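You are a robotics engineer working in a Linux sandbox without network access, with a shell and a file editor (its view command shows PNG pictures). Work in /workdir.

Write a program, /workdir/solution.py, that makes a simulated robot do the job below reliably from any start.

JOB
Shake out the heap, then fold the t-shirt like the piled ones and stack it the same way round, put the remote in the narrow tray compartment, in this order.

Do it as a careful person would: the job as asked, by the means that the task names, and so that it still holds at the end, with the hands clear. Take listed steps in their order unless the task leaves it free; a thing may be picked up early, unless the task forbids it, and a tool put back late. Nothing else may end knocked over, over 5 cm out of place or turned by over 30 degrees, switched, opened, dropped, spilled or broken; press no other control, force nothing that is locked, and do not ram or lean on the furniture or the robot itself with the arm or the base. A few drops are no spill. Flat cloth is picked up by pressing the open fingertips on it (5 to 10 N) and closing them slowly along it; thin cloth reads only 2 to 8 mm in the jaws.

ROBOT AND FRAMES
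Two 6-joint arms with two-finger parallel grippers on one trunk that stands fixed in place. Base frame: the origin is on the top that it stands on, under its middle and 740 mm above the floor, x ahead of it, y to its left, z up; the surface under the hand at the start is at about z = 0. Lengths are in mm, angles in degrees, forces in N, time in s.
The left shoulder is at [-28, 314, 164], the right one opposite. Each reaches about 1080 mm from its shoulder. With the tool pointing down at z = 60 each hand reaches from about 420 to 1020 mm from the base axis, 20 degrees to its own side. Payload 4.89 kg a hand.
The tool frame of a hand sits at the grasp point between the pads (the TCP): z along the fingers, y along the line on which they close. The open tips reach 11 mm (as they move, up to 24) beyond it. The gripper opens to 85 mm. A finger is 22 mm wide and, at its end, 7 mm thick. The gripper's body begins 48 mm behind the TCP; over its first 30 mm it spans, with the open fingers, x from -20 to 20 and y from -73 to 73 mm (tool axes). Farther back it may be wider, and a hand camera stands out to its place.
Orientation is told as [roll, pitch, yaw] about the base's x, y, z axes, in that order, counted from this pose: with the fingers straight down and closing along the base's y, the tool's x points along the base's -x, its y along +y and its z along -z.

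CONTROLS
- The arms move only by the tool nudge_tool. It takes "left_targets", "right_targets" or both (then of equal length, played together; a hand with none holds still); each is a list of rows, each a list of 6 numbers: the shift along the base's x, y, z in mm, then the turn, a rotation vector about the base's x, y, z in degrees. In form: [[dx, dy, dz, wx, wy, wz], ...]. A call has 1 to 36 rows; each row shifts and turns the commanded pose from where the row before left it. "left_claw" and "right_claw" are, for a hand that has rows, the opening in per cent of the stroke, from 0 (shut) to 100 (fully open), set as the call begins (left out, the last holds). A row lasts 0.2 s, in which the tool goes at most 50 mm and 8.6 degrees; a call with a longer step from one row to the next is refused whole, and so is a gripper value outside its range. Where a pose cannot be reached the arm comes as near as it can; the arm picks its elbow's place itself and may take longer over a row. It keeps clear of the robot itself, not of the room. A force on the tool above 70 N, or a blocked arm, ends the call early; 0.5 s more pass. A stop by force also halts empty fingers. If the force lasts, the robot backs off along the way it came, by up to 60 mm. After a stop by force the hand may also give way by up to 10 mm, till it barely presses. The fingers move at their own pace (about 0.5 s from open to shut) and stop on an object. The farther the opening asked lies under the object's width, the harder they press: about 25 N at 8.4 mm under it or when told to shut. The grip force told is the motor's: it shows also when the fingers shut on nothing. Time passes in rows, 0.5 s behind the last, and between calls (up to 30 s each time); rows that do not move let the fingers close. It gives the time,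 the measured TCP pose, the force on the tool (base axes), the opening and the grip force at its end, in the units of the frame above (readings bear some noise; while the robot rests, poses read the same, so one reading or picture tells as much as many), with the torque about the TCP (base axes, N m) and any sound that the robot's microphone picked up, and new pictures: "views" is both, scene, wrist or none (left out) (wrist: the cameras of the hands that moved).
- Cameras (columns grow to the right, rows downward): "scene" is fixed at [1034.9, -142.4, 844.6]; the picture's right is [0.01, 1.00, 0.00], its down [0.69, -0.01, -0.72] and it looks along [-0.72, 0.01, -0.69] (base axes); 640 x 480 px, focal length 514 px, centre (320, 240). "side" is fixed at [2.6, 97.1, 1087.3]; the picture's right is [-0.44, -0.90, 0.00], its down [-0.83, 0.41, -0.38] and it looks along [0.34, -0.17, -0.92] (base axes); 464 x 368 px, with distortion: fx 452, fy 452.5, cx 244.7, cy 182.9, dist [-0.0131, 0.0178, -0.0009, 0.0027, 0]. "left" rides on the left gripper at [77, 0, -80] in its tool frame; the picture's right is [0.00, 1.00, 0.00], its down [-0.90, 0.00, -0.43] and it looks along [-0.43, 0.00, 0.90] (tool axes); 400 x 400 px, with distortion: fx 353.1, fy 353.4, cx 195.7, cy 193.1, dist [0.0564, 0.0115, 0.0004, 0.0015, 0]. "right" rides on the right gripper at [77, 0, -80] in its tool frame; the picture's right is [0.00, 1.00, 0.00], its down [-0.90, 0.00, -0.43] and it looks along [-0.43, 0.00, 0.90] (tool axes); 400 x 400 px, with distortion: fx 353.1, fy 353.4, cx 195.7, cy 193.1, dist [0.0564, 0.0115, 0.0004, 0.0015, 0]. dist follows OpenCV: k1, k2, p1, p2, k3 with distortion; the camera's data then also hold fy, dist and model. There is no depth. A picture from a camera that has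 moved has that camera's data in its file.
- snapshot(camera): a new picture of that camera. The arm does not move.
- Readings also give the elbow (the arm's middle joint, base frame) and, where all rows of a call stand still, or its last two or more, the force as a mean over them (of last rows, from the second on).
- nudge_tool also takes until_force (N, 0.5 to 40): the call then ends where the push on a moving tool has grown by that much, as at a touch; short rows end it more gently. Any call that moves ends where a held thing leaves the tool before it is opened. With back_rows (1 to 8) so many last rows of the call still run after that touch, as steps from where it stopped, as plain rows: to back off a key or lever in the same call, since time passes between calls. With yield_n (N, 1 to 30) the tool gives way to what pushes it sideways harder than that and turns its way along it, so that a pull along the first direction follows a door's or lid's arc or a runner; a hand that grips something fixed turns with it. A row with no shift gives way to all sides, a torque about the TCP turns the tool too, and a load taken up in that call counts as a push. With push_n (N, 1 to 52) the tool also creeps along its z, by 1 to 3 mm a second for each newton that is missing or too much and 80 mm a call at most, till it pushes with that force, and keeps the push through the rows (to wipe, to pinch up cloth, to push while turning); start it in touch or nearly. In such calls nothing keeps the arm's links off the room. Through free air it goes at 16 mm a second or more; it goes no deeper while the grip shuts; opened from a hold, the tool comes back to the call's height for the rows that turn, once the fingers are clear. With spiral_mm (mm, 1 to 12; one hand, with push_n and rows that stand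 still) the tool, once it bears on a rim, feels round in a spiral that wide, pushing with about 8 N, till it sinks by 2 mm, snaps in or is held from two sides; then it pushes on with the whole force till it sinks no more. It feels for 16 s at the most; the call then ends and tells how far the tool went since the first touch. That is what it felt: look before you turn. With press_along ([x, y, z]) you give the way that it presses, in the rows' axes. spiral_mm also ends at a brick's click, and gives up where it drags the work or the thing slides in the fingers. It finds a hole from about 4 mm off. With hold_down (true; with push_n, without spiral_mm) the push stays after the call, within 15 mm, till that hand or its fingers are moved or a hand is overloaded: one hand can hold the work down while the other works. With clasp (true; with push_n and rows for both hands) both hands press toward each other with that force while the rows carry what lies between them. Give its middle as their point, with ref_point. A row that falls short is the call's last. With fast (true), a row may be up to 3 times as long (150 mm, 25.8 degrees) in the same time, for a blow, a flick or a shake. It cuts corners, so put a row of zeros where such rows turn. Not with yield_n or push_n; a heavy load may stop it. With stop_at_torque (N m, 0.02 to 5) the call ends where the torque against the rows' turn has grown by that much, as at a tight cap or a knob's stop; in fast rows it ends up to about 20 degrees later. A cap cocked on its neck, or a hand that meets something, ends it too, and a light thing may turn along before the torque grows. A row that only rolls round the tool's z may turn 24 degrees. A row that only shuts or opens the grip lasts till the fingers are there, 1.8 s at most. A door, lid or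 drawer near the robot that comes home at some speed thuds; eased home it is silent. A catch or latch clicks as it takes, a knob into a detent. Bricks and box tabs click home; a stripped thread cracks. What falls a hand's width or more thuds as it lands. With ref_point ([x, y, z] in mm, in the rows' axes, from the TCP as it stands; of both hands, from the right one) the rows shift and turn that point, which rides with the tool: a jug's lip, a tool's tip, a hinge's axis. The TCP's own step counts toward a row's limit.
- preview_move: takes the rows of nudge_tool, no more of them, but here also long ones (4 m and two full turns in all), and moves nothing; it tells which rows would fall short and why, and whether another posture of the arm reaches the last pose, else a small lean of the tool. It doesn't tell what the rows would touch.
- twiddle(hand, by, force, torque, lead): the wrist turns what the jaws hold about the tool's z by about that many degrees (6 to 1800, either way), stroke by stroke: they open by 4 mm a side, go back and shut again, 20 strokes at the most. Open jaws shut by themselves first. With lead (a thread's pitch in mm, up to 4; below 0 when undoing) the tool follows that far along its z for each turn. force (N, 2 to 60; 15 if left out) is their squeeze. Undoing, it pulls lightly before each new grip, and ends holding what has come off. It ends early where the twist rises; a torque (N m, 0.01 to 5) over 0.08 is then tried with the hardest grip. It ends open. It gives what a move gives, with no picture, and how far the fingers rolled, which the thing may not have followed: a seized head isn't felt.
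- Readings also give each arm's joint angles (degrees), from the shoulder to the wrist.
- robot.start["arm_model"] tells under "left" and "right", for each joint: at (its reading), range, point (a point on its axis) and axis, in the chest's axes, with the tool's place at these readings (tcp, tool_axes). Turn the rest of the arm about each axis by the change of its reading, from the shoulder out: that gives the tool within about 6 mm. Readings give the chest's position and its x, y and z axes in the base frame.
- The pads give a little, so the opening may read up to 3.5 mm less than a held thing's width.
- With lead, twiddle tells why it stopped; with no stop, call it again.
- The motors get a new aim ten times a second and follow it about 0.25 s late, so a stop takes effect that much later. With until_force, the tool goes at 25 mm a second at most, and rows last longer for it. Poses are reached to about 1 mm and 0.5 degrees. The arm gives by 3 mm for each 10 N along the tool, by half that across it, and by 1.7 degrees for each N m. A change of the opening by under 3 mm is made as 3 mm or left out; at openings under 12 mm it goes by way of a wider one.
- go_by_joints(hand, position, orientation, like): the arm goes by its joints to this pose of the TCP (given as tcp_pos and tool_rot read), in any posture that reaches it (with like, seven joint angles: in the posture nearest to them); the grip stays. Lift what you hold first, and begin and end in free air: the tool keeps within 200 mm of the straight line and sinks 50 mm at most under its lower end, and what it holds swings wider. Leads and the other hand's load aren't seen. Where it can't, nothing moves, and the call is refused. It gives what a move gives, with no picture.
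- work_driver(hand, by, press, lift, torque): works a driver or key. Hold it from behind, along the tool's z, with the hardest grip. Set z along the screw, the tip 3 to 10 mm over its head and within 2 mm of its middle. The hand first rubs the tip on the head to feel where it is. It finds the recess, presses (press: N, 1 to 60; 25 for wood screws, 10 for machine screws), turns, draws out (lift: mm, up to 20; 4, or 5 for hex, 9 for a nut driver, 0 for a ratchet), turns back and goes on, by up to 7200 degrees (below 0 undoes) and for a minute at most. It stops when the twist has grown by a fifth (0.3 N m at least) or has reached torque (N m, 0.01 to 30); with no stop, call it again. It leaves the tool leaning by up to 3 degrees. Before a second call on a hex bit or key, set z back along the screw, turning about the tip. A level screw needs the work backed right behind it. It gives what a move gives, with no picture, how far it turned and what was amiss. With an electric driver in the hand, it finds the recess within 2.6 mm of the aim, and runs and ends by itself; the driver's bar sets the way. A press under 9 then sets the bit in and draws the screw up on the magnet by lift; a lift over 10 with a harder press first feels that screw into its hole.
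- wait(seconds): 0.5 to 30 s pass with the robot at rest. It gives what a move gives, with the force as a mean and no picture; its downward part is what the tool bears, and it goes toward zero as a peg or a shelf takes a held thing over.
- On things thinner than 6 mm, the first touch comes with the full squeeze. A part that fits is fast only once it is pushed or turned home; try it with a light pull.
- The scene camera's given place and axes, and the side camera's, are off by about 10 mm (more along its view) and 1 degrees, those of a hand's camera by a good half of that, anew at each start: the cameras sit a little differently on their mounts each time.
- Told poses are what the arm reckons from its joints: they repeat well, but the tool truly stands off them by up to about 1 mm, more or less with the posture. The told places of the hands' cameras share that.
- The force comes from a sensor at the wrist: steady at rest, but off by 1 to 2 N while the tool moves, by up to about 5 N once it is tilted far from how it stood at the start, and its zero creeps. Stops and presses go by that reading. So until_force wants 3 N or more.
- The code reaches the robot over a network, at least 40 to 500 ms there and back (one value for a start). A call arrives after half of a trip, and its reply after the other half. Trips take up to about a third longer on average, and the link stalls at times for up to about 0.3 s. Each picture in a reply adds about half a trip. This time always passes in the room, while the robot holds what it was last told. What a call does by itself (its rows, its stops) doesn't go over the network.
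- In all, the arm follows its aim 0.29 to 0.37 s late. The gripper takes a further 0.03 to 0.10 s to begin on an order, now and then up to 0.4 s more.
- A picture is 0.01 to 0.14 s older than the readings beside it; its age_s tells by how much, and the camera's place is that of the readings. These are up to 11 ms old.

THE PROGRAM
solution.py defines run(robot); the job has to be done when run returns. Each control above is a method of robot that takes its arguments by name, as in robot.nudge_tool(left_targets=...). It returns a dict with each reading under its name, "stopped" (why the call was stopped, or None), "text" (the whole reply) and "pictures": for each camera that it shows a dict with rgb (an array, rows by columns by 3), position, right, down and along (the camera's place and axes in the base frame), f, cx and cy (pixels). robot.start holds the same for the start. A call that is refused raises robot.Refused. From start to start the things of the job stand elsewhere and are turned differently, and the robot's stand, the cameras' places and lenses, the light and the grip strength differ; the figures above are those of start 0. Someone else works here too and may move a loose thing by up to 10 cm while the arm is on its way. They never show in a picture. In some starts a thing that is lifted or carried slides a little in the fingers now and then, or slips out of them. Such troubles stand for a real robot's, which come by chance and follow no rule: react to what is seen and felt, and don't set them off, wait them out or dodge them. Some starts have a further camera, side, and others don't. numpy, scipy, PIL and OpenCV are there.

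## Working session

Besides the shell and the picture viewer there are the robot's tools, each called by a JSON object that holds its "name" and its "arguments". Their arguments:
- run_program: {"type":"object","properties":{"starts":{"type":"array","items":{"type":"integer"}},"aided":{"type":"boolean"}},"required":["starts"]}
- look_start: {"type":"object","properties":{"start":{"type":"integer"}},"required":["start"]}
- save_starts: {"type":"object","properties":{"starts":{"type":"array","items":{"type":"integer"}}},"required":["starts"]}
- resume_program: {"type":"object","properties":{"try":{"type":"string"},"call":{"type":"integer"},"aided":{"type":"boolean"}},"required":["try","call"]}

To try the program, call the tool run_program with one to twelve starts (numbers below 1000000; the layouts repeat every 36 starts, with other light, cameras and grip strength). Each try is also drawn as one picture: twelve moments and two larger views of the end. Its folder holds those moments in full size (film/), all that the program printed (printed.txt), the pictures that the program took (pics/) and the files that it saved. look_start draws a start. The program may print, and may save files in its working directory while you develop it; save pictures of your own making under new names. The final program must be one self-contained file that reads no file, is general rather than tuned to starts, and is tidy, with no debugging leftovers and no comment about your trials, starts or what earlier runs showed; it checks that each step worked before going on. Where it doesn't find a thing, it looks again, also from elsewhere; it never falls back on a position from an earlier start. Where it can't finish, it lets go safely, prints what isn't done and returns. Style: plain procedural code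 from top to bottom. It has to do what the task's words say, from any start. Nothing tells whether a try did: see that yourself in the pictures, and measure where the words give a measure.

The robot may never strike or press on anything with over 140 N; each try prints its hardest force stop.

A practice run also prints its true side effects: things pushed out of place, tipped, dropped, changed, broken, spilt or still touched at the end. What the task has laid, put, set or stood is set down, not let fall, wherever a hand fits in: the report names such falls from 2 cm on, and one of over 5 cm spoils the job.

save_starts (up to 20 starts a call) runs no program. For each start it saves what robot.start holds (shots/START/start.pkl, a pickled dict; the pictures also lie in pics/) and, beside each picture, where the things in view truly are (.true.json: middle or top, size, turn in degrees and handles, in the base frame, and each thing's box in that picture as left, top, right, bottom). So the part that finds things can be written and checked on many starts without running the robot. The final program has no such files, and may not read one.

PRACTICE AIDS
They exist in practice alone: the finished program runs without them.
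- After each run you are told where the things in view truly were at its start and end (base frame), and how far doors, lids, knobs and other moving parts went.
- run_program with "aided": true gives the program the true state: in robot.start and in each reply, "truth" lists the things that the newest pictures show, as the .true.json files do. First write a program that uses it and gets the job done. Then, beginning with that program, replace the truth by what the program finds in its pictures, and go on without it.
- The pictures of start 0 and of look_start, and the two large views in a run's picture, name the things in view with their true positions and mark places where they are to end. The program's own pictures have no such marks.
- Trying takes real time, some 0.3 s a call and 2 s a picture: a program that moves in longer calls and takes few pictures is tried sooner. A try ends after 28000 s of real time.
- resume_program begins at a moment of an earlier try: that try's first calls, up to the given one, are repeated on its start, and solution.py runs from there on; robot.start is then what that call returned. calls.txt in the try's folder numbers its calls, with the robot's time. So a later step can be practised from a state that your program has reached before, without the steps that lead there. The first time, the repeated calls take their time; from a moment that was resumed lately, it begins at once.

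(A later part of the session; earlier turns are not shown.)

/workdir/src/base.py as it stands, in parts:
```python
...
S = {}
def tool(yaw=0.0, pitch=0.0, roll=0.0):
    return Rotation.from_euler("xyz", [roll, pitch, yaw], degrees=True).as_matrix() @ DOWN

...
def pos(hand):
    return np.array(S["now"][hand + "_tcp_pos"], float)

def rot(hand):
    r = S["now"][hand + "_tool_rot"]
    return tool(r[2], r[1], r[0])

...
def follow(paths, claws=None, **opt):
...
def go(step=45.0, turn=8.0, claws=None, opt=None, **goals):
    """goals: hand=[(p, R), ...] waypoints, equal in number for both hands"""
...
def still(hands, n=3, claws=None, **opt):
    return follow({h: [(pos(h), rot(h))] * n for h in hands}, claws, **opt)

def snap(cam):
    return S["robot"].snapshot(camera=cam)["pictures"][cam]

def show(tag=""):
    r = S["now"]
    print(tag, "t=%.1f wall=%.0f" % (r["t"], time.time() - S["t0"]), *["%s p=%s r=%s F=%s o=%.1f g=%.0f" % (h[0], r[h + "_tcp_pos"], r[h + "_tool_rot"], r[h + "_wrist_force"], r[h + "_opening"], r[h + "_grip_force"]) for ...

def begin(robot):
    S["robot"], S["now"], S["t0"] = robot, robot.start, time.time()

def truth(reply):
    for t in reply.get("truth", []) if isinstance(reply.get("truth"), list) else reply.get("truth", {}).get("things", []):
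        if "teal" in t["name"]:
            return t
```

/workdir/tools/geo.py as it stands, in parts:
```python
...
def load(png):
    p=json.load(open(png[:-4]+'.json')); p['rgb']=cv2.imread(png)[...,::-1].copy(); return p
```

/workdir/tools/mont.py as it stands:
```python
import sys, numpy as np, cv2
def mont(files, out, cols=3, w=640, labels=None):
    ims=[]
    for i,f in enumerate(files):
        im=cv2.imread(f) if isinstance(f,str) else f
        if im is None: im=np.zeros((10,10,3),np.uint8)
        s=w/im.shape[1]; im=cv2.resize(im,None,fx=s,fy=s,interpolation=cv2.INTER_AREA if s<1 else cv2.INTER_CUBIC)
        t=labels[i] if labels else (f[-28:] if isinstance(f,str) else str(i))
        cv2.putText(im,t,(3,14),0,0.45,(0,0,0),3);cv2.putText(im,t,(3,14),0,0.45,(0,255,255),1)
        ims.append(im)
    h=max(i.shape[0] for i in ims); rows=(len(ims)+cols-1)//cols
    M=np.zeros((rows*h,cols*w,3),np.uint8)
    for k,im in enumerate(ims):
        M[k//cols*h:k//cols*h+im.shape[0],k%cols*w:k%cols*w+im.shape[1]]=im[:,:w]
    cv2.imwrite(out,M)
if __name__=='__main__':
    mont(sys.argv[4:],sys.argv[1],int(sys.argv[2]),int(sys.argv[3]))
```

{"name": "run_program", "arguments": {"starts": [0], "aided": true}}

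```text
start 0: the program ran to its end; ended at 26 s after 11 calls; force stops 0; side effects: none; picture: runs/003_start0/film.png
truly, at the start (base frame, mm): teal t-shirt middle [351.0, -204.0, 32.0], its own corners (two of the hem, then the upper outer ends) [[436.0, -189.0, 2.0], [359.0, -208.0, 1.0], [303.0, -106.0, 1.0], [408.0, -278.0, 1.0]], the middle of its top edge [261.0, -177.0, 2.0], 20% lying open; remote middle [447.0, -530.0, 13.0], turned 69.0 degrees; narrow tray compartment top [474.0, 258.0, 4.0], turned 87.0 degrees; folded t-shirt middle [305.0, 270.0, 35.0], turned 88.0 degrees; show tray middle [339.0, 265.0, 12.0], turned 87.0 degrees; folded t-shirt middle [298.0, 271.0, 14.0], turned 86.0 degrees
truly, at the end (base frame, mm): teal t-shirt middle [267.0, -212.0, 30.0], its own corners (two of the hem, then the upper outer ends) [[341.0, -168.0, 2.0], [276.0, -215.0, 17.0], [208.0, -150.0, 1.0], [416.0, -217.0, 1.0]], the middle of its top edge [200.0, -188.0, 1.0], 20% lying open; remote middle [447.0, -530.0, 13.0], turned 69.0 degrees; narrow tray compartment top [474.0, 258.0, 4.0], turned 87.0 degrees; folded t-shirt middle [305.0, 270.0, 35.0], turned 88.0 degrees; folded t-shirt middle [298.0, 271.0, 14.0], turned 86.0 degrees; show tray middle [339.0, 265.0, 12.0], turned 87.0 degrees
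.0, -190.0]
chest position: [-0.0, 0.2, 164.1]
chest axes: [[1.0, 0.0, 0.0], [0.0, 1.0, 0.0], [0.0, 0.0, 1.0]]
up | t=12.1 wall=87 | l p=[380.1, 350.3, 399.5] r=[0.2, 0.0, 0.1] F=[0.1, -0.2, -0.2] o=85.1 g=0 | r p=[350.6, -204.0, 599.1] r=[0.2, 0.4, -0.1] F=[-0.1, -0.3, -1.1] o=10.4 g=24
{'name': 'teal t-shirt', 'centre': [355.0, -205.0, 532.0], 'corners': [[443.0, -233.0, 367.0], [416.0, -143.0, 487.0], [260.0, -161.0, 498.0], [272.0, -223.0, 512.0]], 'top_z': 628.0, 'own_corners': [[414.0, -162.0, 462.0], [377.0, -209.0, 511.0], [307.0, -154.0, 476.0], [429.0, -230.0, 365.0]], 'lies_open': 0.13, 'neck': [258.0, -199.0, 481.0]}
w | t=13.7 wall=99 | l p=[380.1, 350.4, 399.5] r=[0.2, 0.0, 0.1] F=[0.1, -0.3, -0.2] o=85.1 g=0 | r p=[351.1, -204.0, 599.5] r=[0.2, 0.4, -0.1] F=[-0.2, 0.0, -1.0] o=10.4 g=24
shaken | t=16.8 wall=126 | l p=[380.1, 350.5, 399.5] r=[0.2, 0.0, 0.1] F=[0.0, 0.0, -0.4] o=85.1 g=0 | r p=[350.8, -203.9, 599.3] r=[0.2, 0.4, -0.1] F=[0.2, -0.5, -0.7] o=10.4 g=23
{'name': 'teal t-shirt', 'centre': [356.0, -204.0, 531.0], 'corners': [[444.0, -228.0, 365.0], [415.0, -141.0, 486.0], [265.0, -158.0, 496.0], [273.0, -222.0, 510.0]], 'top_z': 629.0, 'own_corners': [[413.0, -160.0, 461.0], [378.0, -208.0, 511.0], [307.0, -154.0, 476.0], [429.0, -225.0, 363.0]], 'lies_open': 0.13, 'neck': [262.0, -196.0, 478.0]}
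stopped: stopped in row 17 (right hand): the arm was blocked (upper arm on something outside); the commanded pose is now the measured one
laid | t=21.7 wall=174 | l p=[380.0, 350.3, 399.6] r=[0.2, 0.0, 0.1] F=[0.0, 0.2, -0.1] o=85.1 g=0 | r p=[258.8, -205.1, 118.4] r=[0.1, 0.8, -0.1] F=[-0.3, -0.3, -0.3] o=10.4 g=24
{'name': 'teal t-shirt', 'centre': [271.0, -208.0, 59.0], 'corners': [[430.0, -234.0, 4.0], [427.0, -218.0, 4.0], [180.0, -152.0, 63.0], [210.0, -254.0, 17.0]], 'top_z': 148.0, 'own_corners': [[339.0, -169.0, 2.0], [282.0, -213.0, 32.0], [211.0, -152.0, 2.0], [416.0, -217.0, 1.0]], 'lies_open': 0.18, 'neck': [201.0, -189.0, 2.0]}
laid | t=26.2 wall=191 | l p=[380.1, 350.4, 399.6] r=[0.2, 0.0, 0.1] F=[-0.1, 0.2, 0.0] o=85.1 g=0 | r p=[399.1, -200.0, 500.6] r=[0.2, 24.8, 0.0] F=[-1.1, -1.5, -1.5] o=85.1 g=0
{'name': 'teal t-shirt', 'centre': [267.0, -212.0, 30.0], 'corners': [[427.0, -218.0, 4.0], [162.0, -172.0, 3.0], [196.0, -267.0, 40.0], [430.0, -234.0, 4.0]], 'top_z': 97.0, 'own_corners': [[341.0, -168.0, 2.0], [276.0, -215.0, 17.0], [208.0, -150.0, 1.0], [416.0, -217.0, 1.0]], 'lies_open': 0.2, 'neck': [200.0, -188.0, 1.0]}
```

```bash
cd /workdir; ls runs/003_start0 runs/003_start0/pics runs/003_start0/film; cat runs/003_start0/calls.txt; head -c 2500 runs/003_start0/printed.txt; python3 tools/mont.py viz/a.png 4 500 runs/003_start0/pics/*.png
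```

```text
runs/003_start0:
calls.txt
film
film.png
pics
printed.txt
solution.py

runs/003_start0/film:
00_0s.png
01_5s.png
02_5s.png
03_9s.png
04_12s.png
05_12s.png
06_17s.png
07_17s.png
08_22s.png
09_26s.png
10_26s.png
11_26s.png

runs/003_start0/pics:
000_left.json
000_left.png
000_right.json
000_right.png
000_scene.json
000_scene.png
000_side.json
000_side.png
001_left.json
001_left.png
001_right.json
001_right.png
003_right.json
003_right.png
003_scene.json
003_scene.png
004_right.json
004_right.png
004_scene.json
004_scene.png
005_right.json
005_right.png
005_scene.json
005_scene.png
007_scene.json
007_scene.png
008_side.json
008_side.png
009_scene.json
009_scene.png
011_right.json
011_right.png
011_scene.json
011_scene.png
1 2.1 s nudge_tool
2 4.2 s nudge_tool
3 5.5 s nudge_tool
4 8.9 s nudge_tool
5 12.1 s nudge_tool
6 13.7 s nudge_tool
7 16.8 s nudge_tool
8 16.9 s snapshot
9 21.7 s nudge_tool
10 23.5 s nudge_tool
11 26.2 s nudge_tool
<class 'list'> {'name': 'teal t-shirt', 'centre': [351.0, -204.0, 32.0], 'corners': [[455.0, -206.0, 11.0], [301.0, -90.0, 12.0], [242.0, -184.0, 5.0], [424.0, -301.0, 4.0]], 'top_z': 108.0, 'own_corners': [[436.0, -189.0, 2.0], [359.0, -208.0, 1.0], [303.0, -106.0, 1.0], [408.0, -278.0, 1.0]], 'lies_open': 0.2, 'neck': [261.0, -177.0, 2.0]}
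look | t=2.1 wall=4 | l p=[379.5, 249.3, 350.0] r=[-0.1, 25.0, -0.2] F=[0.3, -1.2, -0.2] o=85.1 g=0 | r p=[399.6, -199.6, 399.3] r=[-0.1, 24.7, 0.2] F=[-0.9, -1.4, -1.2] o=85.1 g=0
down | t=5.5 wall=12 | l p=[380.1, 350.3, 399.6] r=[0.2, 0.0, 0.1] F=[-0.2, -0.2, -0.1] o=85.1 g=0 | r p=[351.2, -203.9, 60.1] r=[0.2, 0.5, -0.2] F=[0.5, -0.2, 0.6] o=85.1 g=0
shut | t=8.9 wall=49 | l p=[380.1, 350.3, 399.5] r=[0.2, 0.0, 0.1] F=[-0.2, -0.2, -0.3] o=85.1 g=0 | r p=[351.2, -203.8, 60.3] r=[0.2, 0.4, -0.1] F=[0.0, 0.0, 0.7] o=10.4 g=24
t: 8.9
left_tcp_pos: [380.1, 350.3, 399.5]
left_tool_rot: [0.2, 0.0, 0.1]
left_wrist_force: [-0.2, -0.2, -0.3]
left_mean force: [-0.13, -0.28, -0.14]
left_torque: [0.05, -0.04, 0.0]
left_opening: 85.1
left_grip_force: 0.0
left_joint angles: [-11.7, -25.3, 0.0, 101.5, 76.2, 90.2, -11.6]
left_elbow: [-116.0, 375.9, 547.9]
right_tcp_pos: [351.2, -203.8, 60.3]
right_tool_rot: [0.2, 0.4, -0.1]
right_wrist_force: [0.0, 0.0, 0.7]
right_mean force: [-0.02, -0.14, 0.79]
right_torque: [0.03, 0.02, 0.02]
right_opening: 10.4
right_grip_force: 23.6
right_joint angles: [14.7, -4.2, 0.0, 140.8, 136.3, 89.7, 14.8]
right_elbow: [28.1, -421.0, 588.1]
right joints allow a turn about the tool's z of: [160.0, -190.0]
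chest position: [-0.0, 0.2, 164.1]
chest axes: [[1.0, 0.0, 0.0], [0.0, 1.0, 0.0], [0.0, 0.0, 1.0]]
up | t=12.1 wall=87 | l p=[380.1, 350.3, 399.5] r=[0.2, 0.0, 0.1] F=[0.1, -0.2, -0.2] o=85.1 g=0 | r p=[350.6, -204.0, 599.1] r=[0.2, 0.4, -0.1] F=[-0.1, -0.3, -1.1] o=10.4 g=24
{'name': 'teal t-shirt', 'centre': [355.0, -205.0, 532.0], 'corners': [[443.0, -233.0, 367.0], [416.0, -143.0, 487.0], [260.0, -161.0, 498.0], [272.0, -223.0, 512.0]], 'top_z': 628.0, 'own_corners': [[414.0, -162.0, 462.0], [377.0, -209.0, 511.0], [307.0, -154.0, 476.0], [429.0, -230.0, 365.0]], 'lies_open': 0.13, 'neck': [258.0, -199.0, 481.0]}
w | t=13.7 wall=99 | l p=[380.1, 350.4, 399.5] r=[0.2, 0.0, 0.1] F=[0.1, -0.3, -0.2] o=85.1 g=0 | r p=[351.1, -204.0, 599.5] r=[0.2, 0.4, -0.1] F=[-0.2, 0.0, -1.0] o=10.4 g=24
shaken | t=16.8 wall=126 | l p=[380.1, 350.5, 399.5] r=[0.2, 0.0, 0.1] F=[0.0, 0.0, -0.4] o=85.1 g=0 | r p=[350.8, -
```

View /workdir/runs/003_start0/film.png

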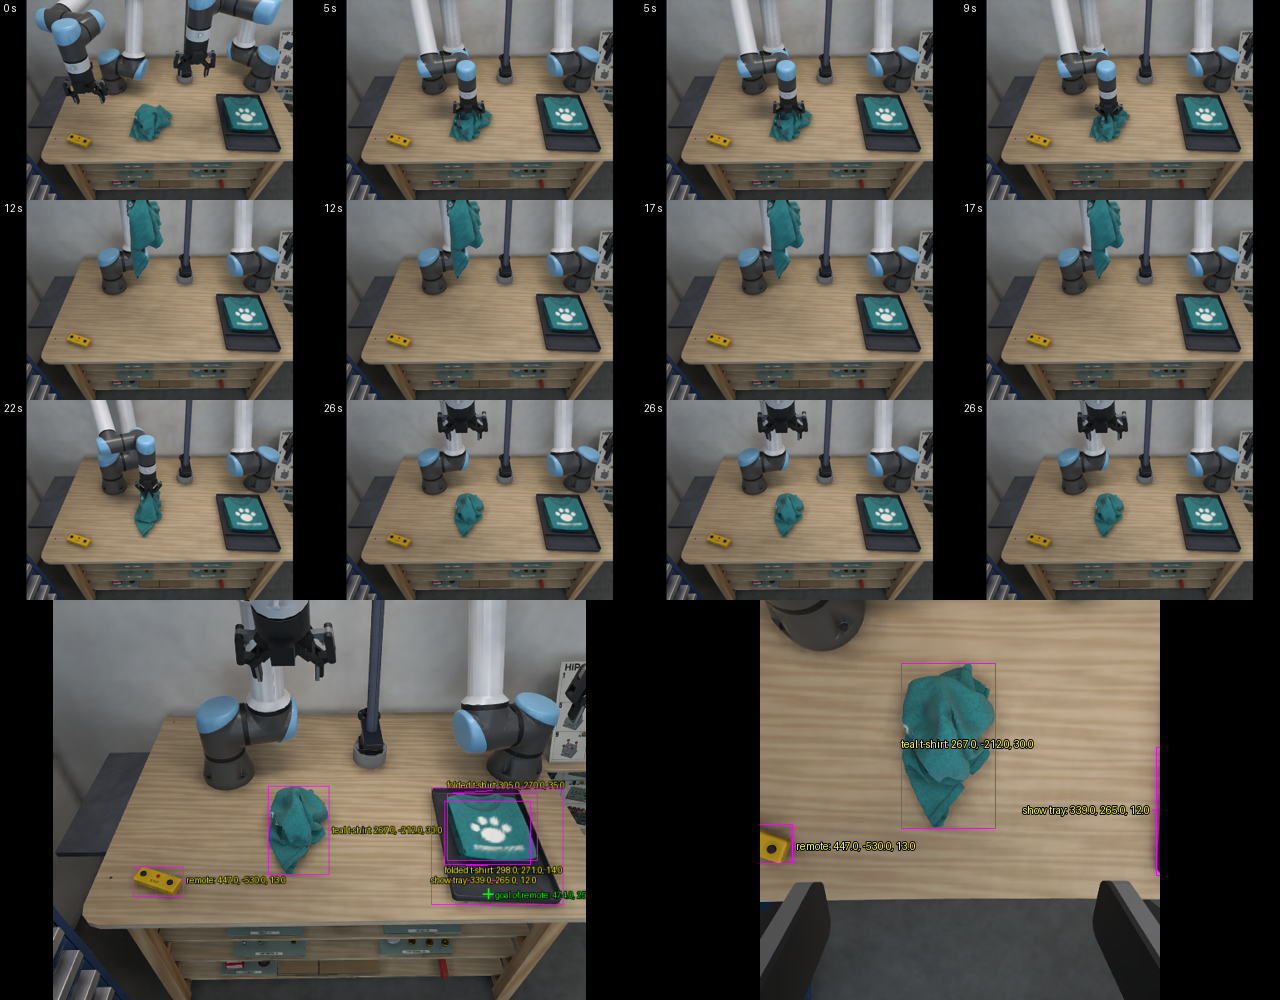

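View /workdir/viz/a.png

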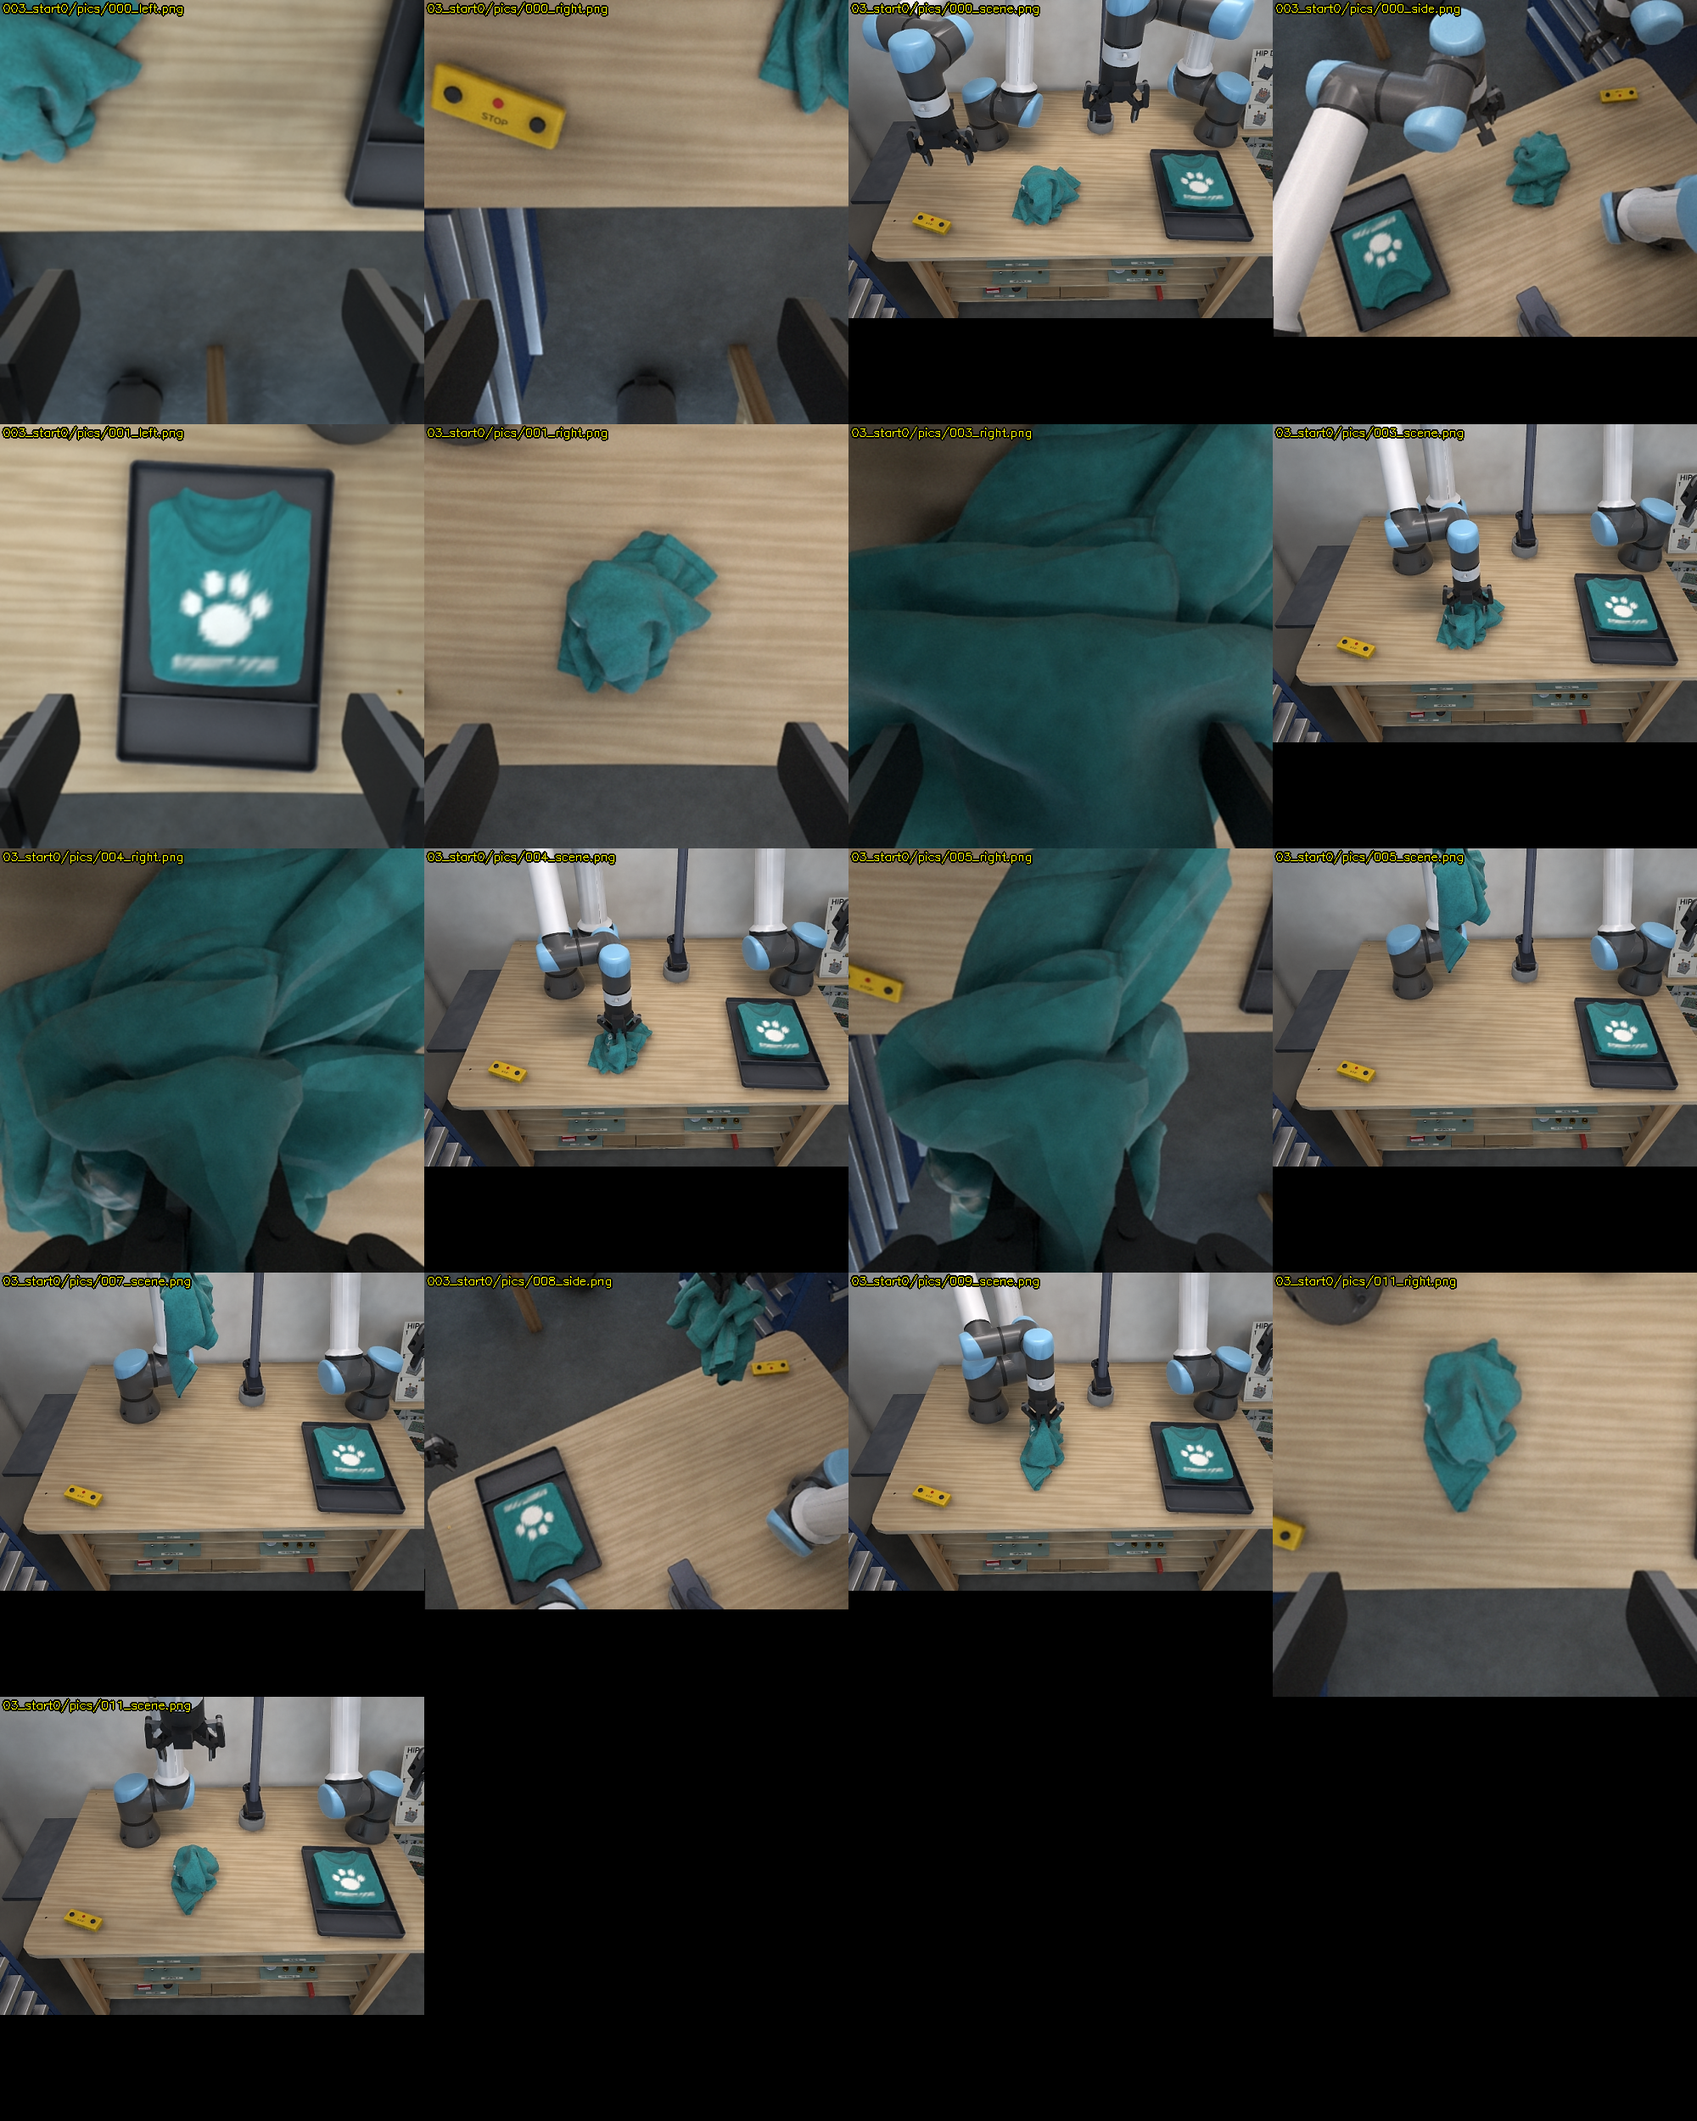

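```bash
cd /workdir; cat > src/kin.py <<'E'

JOINTS = [0, 1, 3, 4, 5, 6]

def spin(axis, angle):
    x, y, z = axis
    k = np.array([[0, -z, y], [z, 0, -x], [-y, x, 0]])
    return np.eye(3) + np.sin(angle) * k + (1 - np.cos(angle)) * k @ k

def arm_chain(hand, q):
    """Joint points, joint axes, TCP and tool axes of an arm at the joint angles q."""
    m = S["arms"][hand]
    r, t = np.eye(3), S["chest"].copy()
    points, axes = [], []
    for j, angle in zip(JOINTS, q):
        point, axis = r @ m["point"][j] + t, r @ m["axis"][j]
        axis /= np.linalg.norm(axis)
        points.append(point)
        axes.append(axis)
        turn = spin(axis, np.radians(angle - m["at"][j]))
        r, t = turn @ r, turn @ (t - point) + point
    return np.array(points), np.array(axes), r @ m["tcp"] + t, r @ np.array(m["tool_axes"]).T

def joints_for(hand, p, r, q):
    """Joint angles near q that bring the tool to the pose, or None."""
    q = np.array(q, float)
    for _ in range(40):
        points, axes, tcp, axes_now = arm_chain(hand, q)
        err = np.r_[(p - tcp) / 300, Rotation.from_matrix(r @ axes_now.T).as_rotvec()]
        if np.linalg.norm(err) < 2e-3:
            limits = np.array(S["arms"][hand]["range"])[JOINTS]
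            return q if np.all(q > limits[:, 0] + 2) and np.all(q < limits[:, 1] - 2) else None
        jac = np.r_[np.cross(axes, tcp - points).T / 300, axes.T]
        dq = jac.T @ np.linalg.solve(jac @ jac.T + 1e-4 * np.eye(6), err)
        q += np.degrees(dq) * min(1, 0.4 / np.abs(dq).max())
    return None
E
cat > tools/ws.py <<'E'
import pickle,sys
exec(open('src/base.py').read()+open('src/kin.py').read())
d=pickle.load(open('shots/0/start.pkl','rb'))
S['arms']=d['arm_model'];S['chest']=np.array(d['chest position'])
Q={h:np.array(d[h+'_joint angles'])[JOINTS] for h in('left','right')}
def solve(h,p,r,q=None):
    q=Q[h] if q is None else q
    _,_,p0,r0=arm_chain(h,q)
    w=Rotation.from_matrix(r@r0.T).as_rotvec()
    for i in range(1,7):
        q=joints_for(h,p0+(np.array(p)-p0)*i/6,Rotation.from_rotvec(w*i/6).as_matrix()@r0,q)
        if q is None: return None
    return q
if __name__=='__main__':
    for h,p,r in [('right',[258.8,-205.1,118.4],tool()),('right',[351,-204,60],tool()),('left',[380,350,400],tool()),('right',[400,-200,400],tool(0,25))]:
        q=solve(h,p,r);print(q.round(1),arm_chain(h,q)[0].round())
    for h in('right','left'):
      for name,r in [('down',tool()),('pitch30',tool(0,30)),('pitch45',tool(0,45))]:
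        print(h,name,'elbow x at z=15')
        ys=range(-500,351,50)
        print('     ',*['%5d'%y for y in ys])
        for x in range(100,601,50):
            row=[]
            for y in ys:
                q=solve(h,[x,y,15],r)
                row.append('    -' if q is None else '%5d'%arm_chain(h,q)[0][2][0])
            print('%5d'%x,*row)
E
python3 tools/ws.py
```

```text
[ 20.  -25.7 144.2 118.4  90.   19.9] [[  60. -420.  164.]
 [  13. -290.  164.]
 [-116. -476.  547.]
 [ 208. -359.  360.]
 [ 165. -239.  360.]
 [ 259. -205.  260.]]
[ 14.9  -4.3 141.1 136.8  90.   14.8] [[  60. -420.  164.]
 [  25. -286.  164.]
 [  28. -421.  588.]
 [ 287. -352.  302.]
 [ 254. -230.  302.]
 [ 351. -204.  202.]]
[-11.8 -25.3 101.5  76.2  90.  -11.8] [[  60.  420.  164.]
 [  88.  285.  164.]
 [-116.  376.  548.]
 [ 256.  454.  642.]
 [ 282.  330.  642.]
 [ 380.  350.  542.]]
[10.7 -0.1 79.6 54.8 85.5  9.7] [[  60. -420.  164.]
 [  34. -284.  164.]
 [  58. -413.  589.]
 [ 437. -342.  661.]
 [ 413. -217.  661.]
 [ 460. -200.  529.]]
right down elbow x at z=15
       -500  -450  -400  -350  -300  -250  -200  -150  -100   -50     0    50   100   150   200   250   300   350
  100     -     -     -     -     -     -     -     3    45    70    85    96   104   110   115   118   121   124
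  150     -     -     -     -     -     -   -69     7    51    79    97   110   119   126   132   137   141   144
  200     -     -     -     -     -     -   -36    25    65    92   111   125   135   144   150   156   161   165
  250     -     -     -     -     -   -53     5    50    84   109   127   142   153   162   169   175   181   185
  300    -9   -42   -61   -57   -29     8    46    80   107   129   146   160   172   181   189   196   201   207
  350    33    18    11    17    34    59    85   110   133   151   167   181   192   201   209   216   222   228
  400    75    68    66    72    85   102   122   141   160   176   190   203   213   223   231   238   244   250
  450   114   111   112   118   128   141   157   172   187   201   214   225   236   245   253   260   267   273
  500   152   151   153   158   167   178   190   203   215   228   239   249   259   268   276   283   290   297
  550   187   188   190   195   203   212   222   233   244   254   265   274   283   292   299   307   314   323
  600   221   222   225   230   236   244   253   262   272   281   291   300   308   316   324   332   340     -
right pitch30 elbow x at z=15
       -500  -450  -400  -350  -300  -250  -200  -150  -100   -50     0    50   100   150   200   250   300   350
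  100     -     -     -     -     -  -106   -28    29    70    99   119   134   145   154   161   167   171   175
  150     -     -     -  -123   -90   -39    12    55    89   116   136   151   163   172   180   186   191   196
  200     8   -19   -37   -35   -14    17    52    85   113   136   155   170   182   191   200   206   212   217
  250    47    33    26    29    44    66    92   117   139   159   176   190   202   212   220   227   233   239
  300    87    80    77    82    93   110   129   149   167   184   199   212   224   233   242   249   256   262
  350   126   122   122   127   137   150   164   180   196   210   224   236   246   256   264   272   279   285
  400   163   161   163   168   176   186   199   212   225   237   249   260   270   279   288   295   303   311
  450   198   198   201   206   213   221   232   243   254   265   276   286   295   304   312   320   328     -
  500   233   234   237   241   247   255   264   274   283   293   303   312   321   329   337   346   358     -
  550   266   268   271   275   281   288   296   304   313   322   331   339   348   356   365   376     -     -
  600   299   301   304   309   314   320   327   335   343   351   359   367   375   384   396     -     -     -
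right pitch45 elbow x at z=15
       -500  -450  -400  -350  -300  -250  -200  -150  -100   -50     0    50   100   150   200   250   300   350
  100     -     -     -   -60   -30    12    54    89   116   137   153   165   174   182   188   193   197   200
  150    44    23    11    16    34    62    90   117   139   157   172   184   194   202   208   213   218   222
  200    80    70    66    72    85   104   125   146   164   180   194   205   214   222   229   235   240   244
  250   116   112   112   118   129   143   159   175   190   204   217   227   236   244   251   257   262   267
  300   152   151   153   158   167   179   191   205   218   230   241   250   259   267   273   279   285   291
  350   186   187   190   195   203   212   223   234   245   256   266   275   283   290   297   303   309   316
  400   220   222   225   230   237   245   254   264   273   283   291   300   307   315   321   328   335     -
  450   253   255   258   263   269   277   284   293   301   310   318   325   333   340   347   354     -     -
  500   285   287   291   296   301   308   315   322   330   337   345   352   359   366   374     -     -     -
  550   317   319   323   327   332   338   344   351   358   365   372   379   387   394     -     -     -     -
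  600   348   351   354   358   363   369   374   381   387   394   401   408   416     -     -     -     -     -
left down elbow x at z=15
       -500  -450  -400  -350  -300  -250  -200  -150  -100   -50     0    50   100   150   200   250   300   350
  100   132   128   126   124   121   118   115   110   104    96    86    70    46     3     -     -     -     -
  150     -   150   147   144   141   137   132   127   119   110    97    79    52     8   -69     -     -     -
  200     -   172   168   165   161   156   151   144   136   125   111    92    65    25   -35     -     -     -
  250     -   194   190   185   181   176   169   162   153   142   127   109    84    50     5   -54     -     -
  300     -   217   211   207   201   196   189   181   172   160   146   129   107    80    46     8   -30   -57
  350     -   241   234   228   223   216   209   201   192   181   168   152   133   110    85    59    34    17
  400     -     -   256   250   244   238   231   223   213   203   190   176   160   142   122   103    85    73
  450     -     -   281   273   267   260   253   245   236   226   214   201   187   172   157   142   128   118
  500     -     -     -   297   290   283   276   268   259   250   239   228   215   203   190   178   167   159
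  550     -     -     -   323   314   307   299   292   283   274   265   254   244   233   222   212   203   195
  600     -     -     -     -   340   332   324   316   308   300   291   282   272   262   253   244   237   230
left pitch30 elbow x at z=15
       -500  -450  -400  -350  -300  -250  -200  -150  -100   -50     0    50   100   150   200   250   300   350
  100     -   182   179   175   171   167   161   154   146   134   119    99    70    29   -28  -107     -     -
  150     -   205   200   196   191   186   180   172   163   151   136   116    90    55    12   -39   -91  -122
  200     -   228   222   217   212   206   200   192   182   170   155   136   113    85    53    17   -14   -35
  250     -     -   245   239   234   227   220   212   202   190   176   159   140   117    92    67    44    30
  300     -     -   269   262   256   249   242   233   224   212   199   184   167   149   129   110    94    82
  350     -     -     -   285   279   272   264   256   246   236   224   211   196   180   165   150   137   127
  400     -     -     -   311   303   295   288   279   270   260   250   238   225   212   199   187   176   168
  450     -     -     -     -   328   320   312   304   295   286   276   265   254   243   232   222   213   206
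  500     -     -     -     -     -   346   338   329   321   312   303   293   283   274   264   255   247   241
  550     -     -     -     -     -   376   365   356   348   339   331   322   313   304   296   288   281   275
  600     -     -     -     -     -     -   396   384   376   367   359   351   343   335   327   320   314   309
left pitch45 elbow x at z=15
       -500  -450  -400  -350  -300  -250  -200  -150  -100   -50     0    50   100   150   200   250   300   350
  100     -   207   203   200   197   193   188   182   175   165   153   137   116    89    54    12   -30   -60
  150     -   230   226   222   218   213   208   202   194   184   172   158   139   117    90    62    34    16
  200     -     -   248   244   240   235   229   222   215   205   194   180   164   146   125   104    86    72
  250     -     -   272   267   262   257   251   244   236   227   217   204   191   175   159   143   129   118
  300     -     -     -   291   285   280   274   267   259   251   241   230   218   205   192   179   167   158
  350     -     -     -   316   309   303   297   290   283   275   266   256   245   234   223   213   203   195
  400     -     -     -     -   335   328   321   315   308   300   292   283   273   264   254   245   237   230
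  450     -     -     -     -     -   354   347   340   333   326   318   310   301   293   285   277   269   263
  500     -     -     -     -     -     -   373   366   359   352   345   337   330   322   315   308   301   296
  550     -     -     -     -     -     -     -   394   387   379   372   365   358   351   345   338   332   327
  600     -     -     -     -     -     -     -     -   417   408   401   394   387   381   375   369   363   358
```

```bash
cd /workdir; cat >> src/base.py <<'E'

def tip_reach(opening):
    return 24.0 - 56.7 + np.sqrt(57.0 ** 2 - (opening / 2 - 6) ** 2)

def tr(tag):
    t = truth(S["now"])
    show(tag)
    if t: print("   own", [[int(v) for v in c] for c in t["own_corners"]], "neck", t["neck"], "open", t["lies_open"], "top", t["top_z"], "ctr", t["centre"])
    return t

def pinch(opening=45.0, force=6.0, **spots):
    hands = list(spots)
    z = tip_reach(opening)
    go(claws={h: opening for h in hands}, **{h: [([p[0], p[1], 90], r), ([p[0], p[1], z + 8], r)] for h, (p, r) in spots.items()})
    follow({h: [(pos(h) - [0, 0, 4 * i], rot(h)) for i in range(1, 5)] for h in hands}, until_force=force)
    show("touch")
    still(hands, 4, claws={h: 0 for h in hands}, push_n=force, views="both")
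    show("shut")
E
cat > src/e2.py <<'E'

def run(robot):
    begin(robot)
    t = truth(robot.start)
    c = t["centre"]
    go(left=([420, 150, 300], tool(-90)), right=[([c[0]+30, c[1], 200], tool(0)), ([c[0], c[1], 85], tool(0))], claws={"right": 60})
    still(["right"], 2, claws={"right": 0}); show("shut")
    go(right=[([400, -130, 250], None), ([420, -60, 380], None)], opt=dict(views="scene")); t = tr("up")
    own = np.array(t["own_corners"]); k = own[:, 2].argmin(); L = 380 - own[k, 2]
    go(right=[([420, -60, L], None), ([400, -60 - (L - 110), 110], None), ([400, -330, 110], None)], opt=dict(views="scene")); t = tr("trail")
    tip = np.array(t["own_corners"][k])
    pinch(left=(tip + [0, -15, 0], tool(-90)))
    go(claws={"right": 70}, right=[(None, None), (None, None), ([430, -420, 250], tool(45)), ([430, -450, 300], tool(90))])
    go(left=[([430, -100, 300], None), ([450, -250, 600], None)], opt=dict(views="scene")); t = tr("up2")
    own = np.array(t["own_corners"]); k2 = own[:, 2].argmin(); L = 600 - own[k2, 2]
    go(left=[([420, -330, L], None), ([400, -330 + 300, L - 280], None)], opt=dict(views="scene")); t = tr("trail2")
    tip = np.array(t["own_corners"][k2])
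    pinch(right=(tip + [0, 15, 0], tool(90)))
    D = L - 30
    go(left=([480, -170 + D / 2, 420], None), right=([480, -170 - D / 2, 420], None), opt=dict(views="scene")); t = tr("diag")
    snap("side")
    follow({h: [(pos(h) + [0, s * 5 * i, 0], rot(h)) for i in range(1, 9)] for h, s in (("left", 1), ("right", -1))}, until_force=4, views="scene"); tr("taut")
E
cat src/base.py src/e2.py > solution.py
```

```text
(no output)
```

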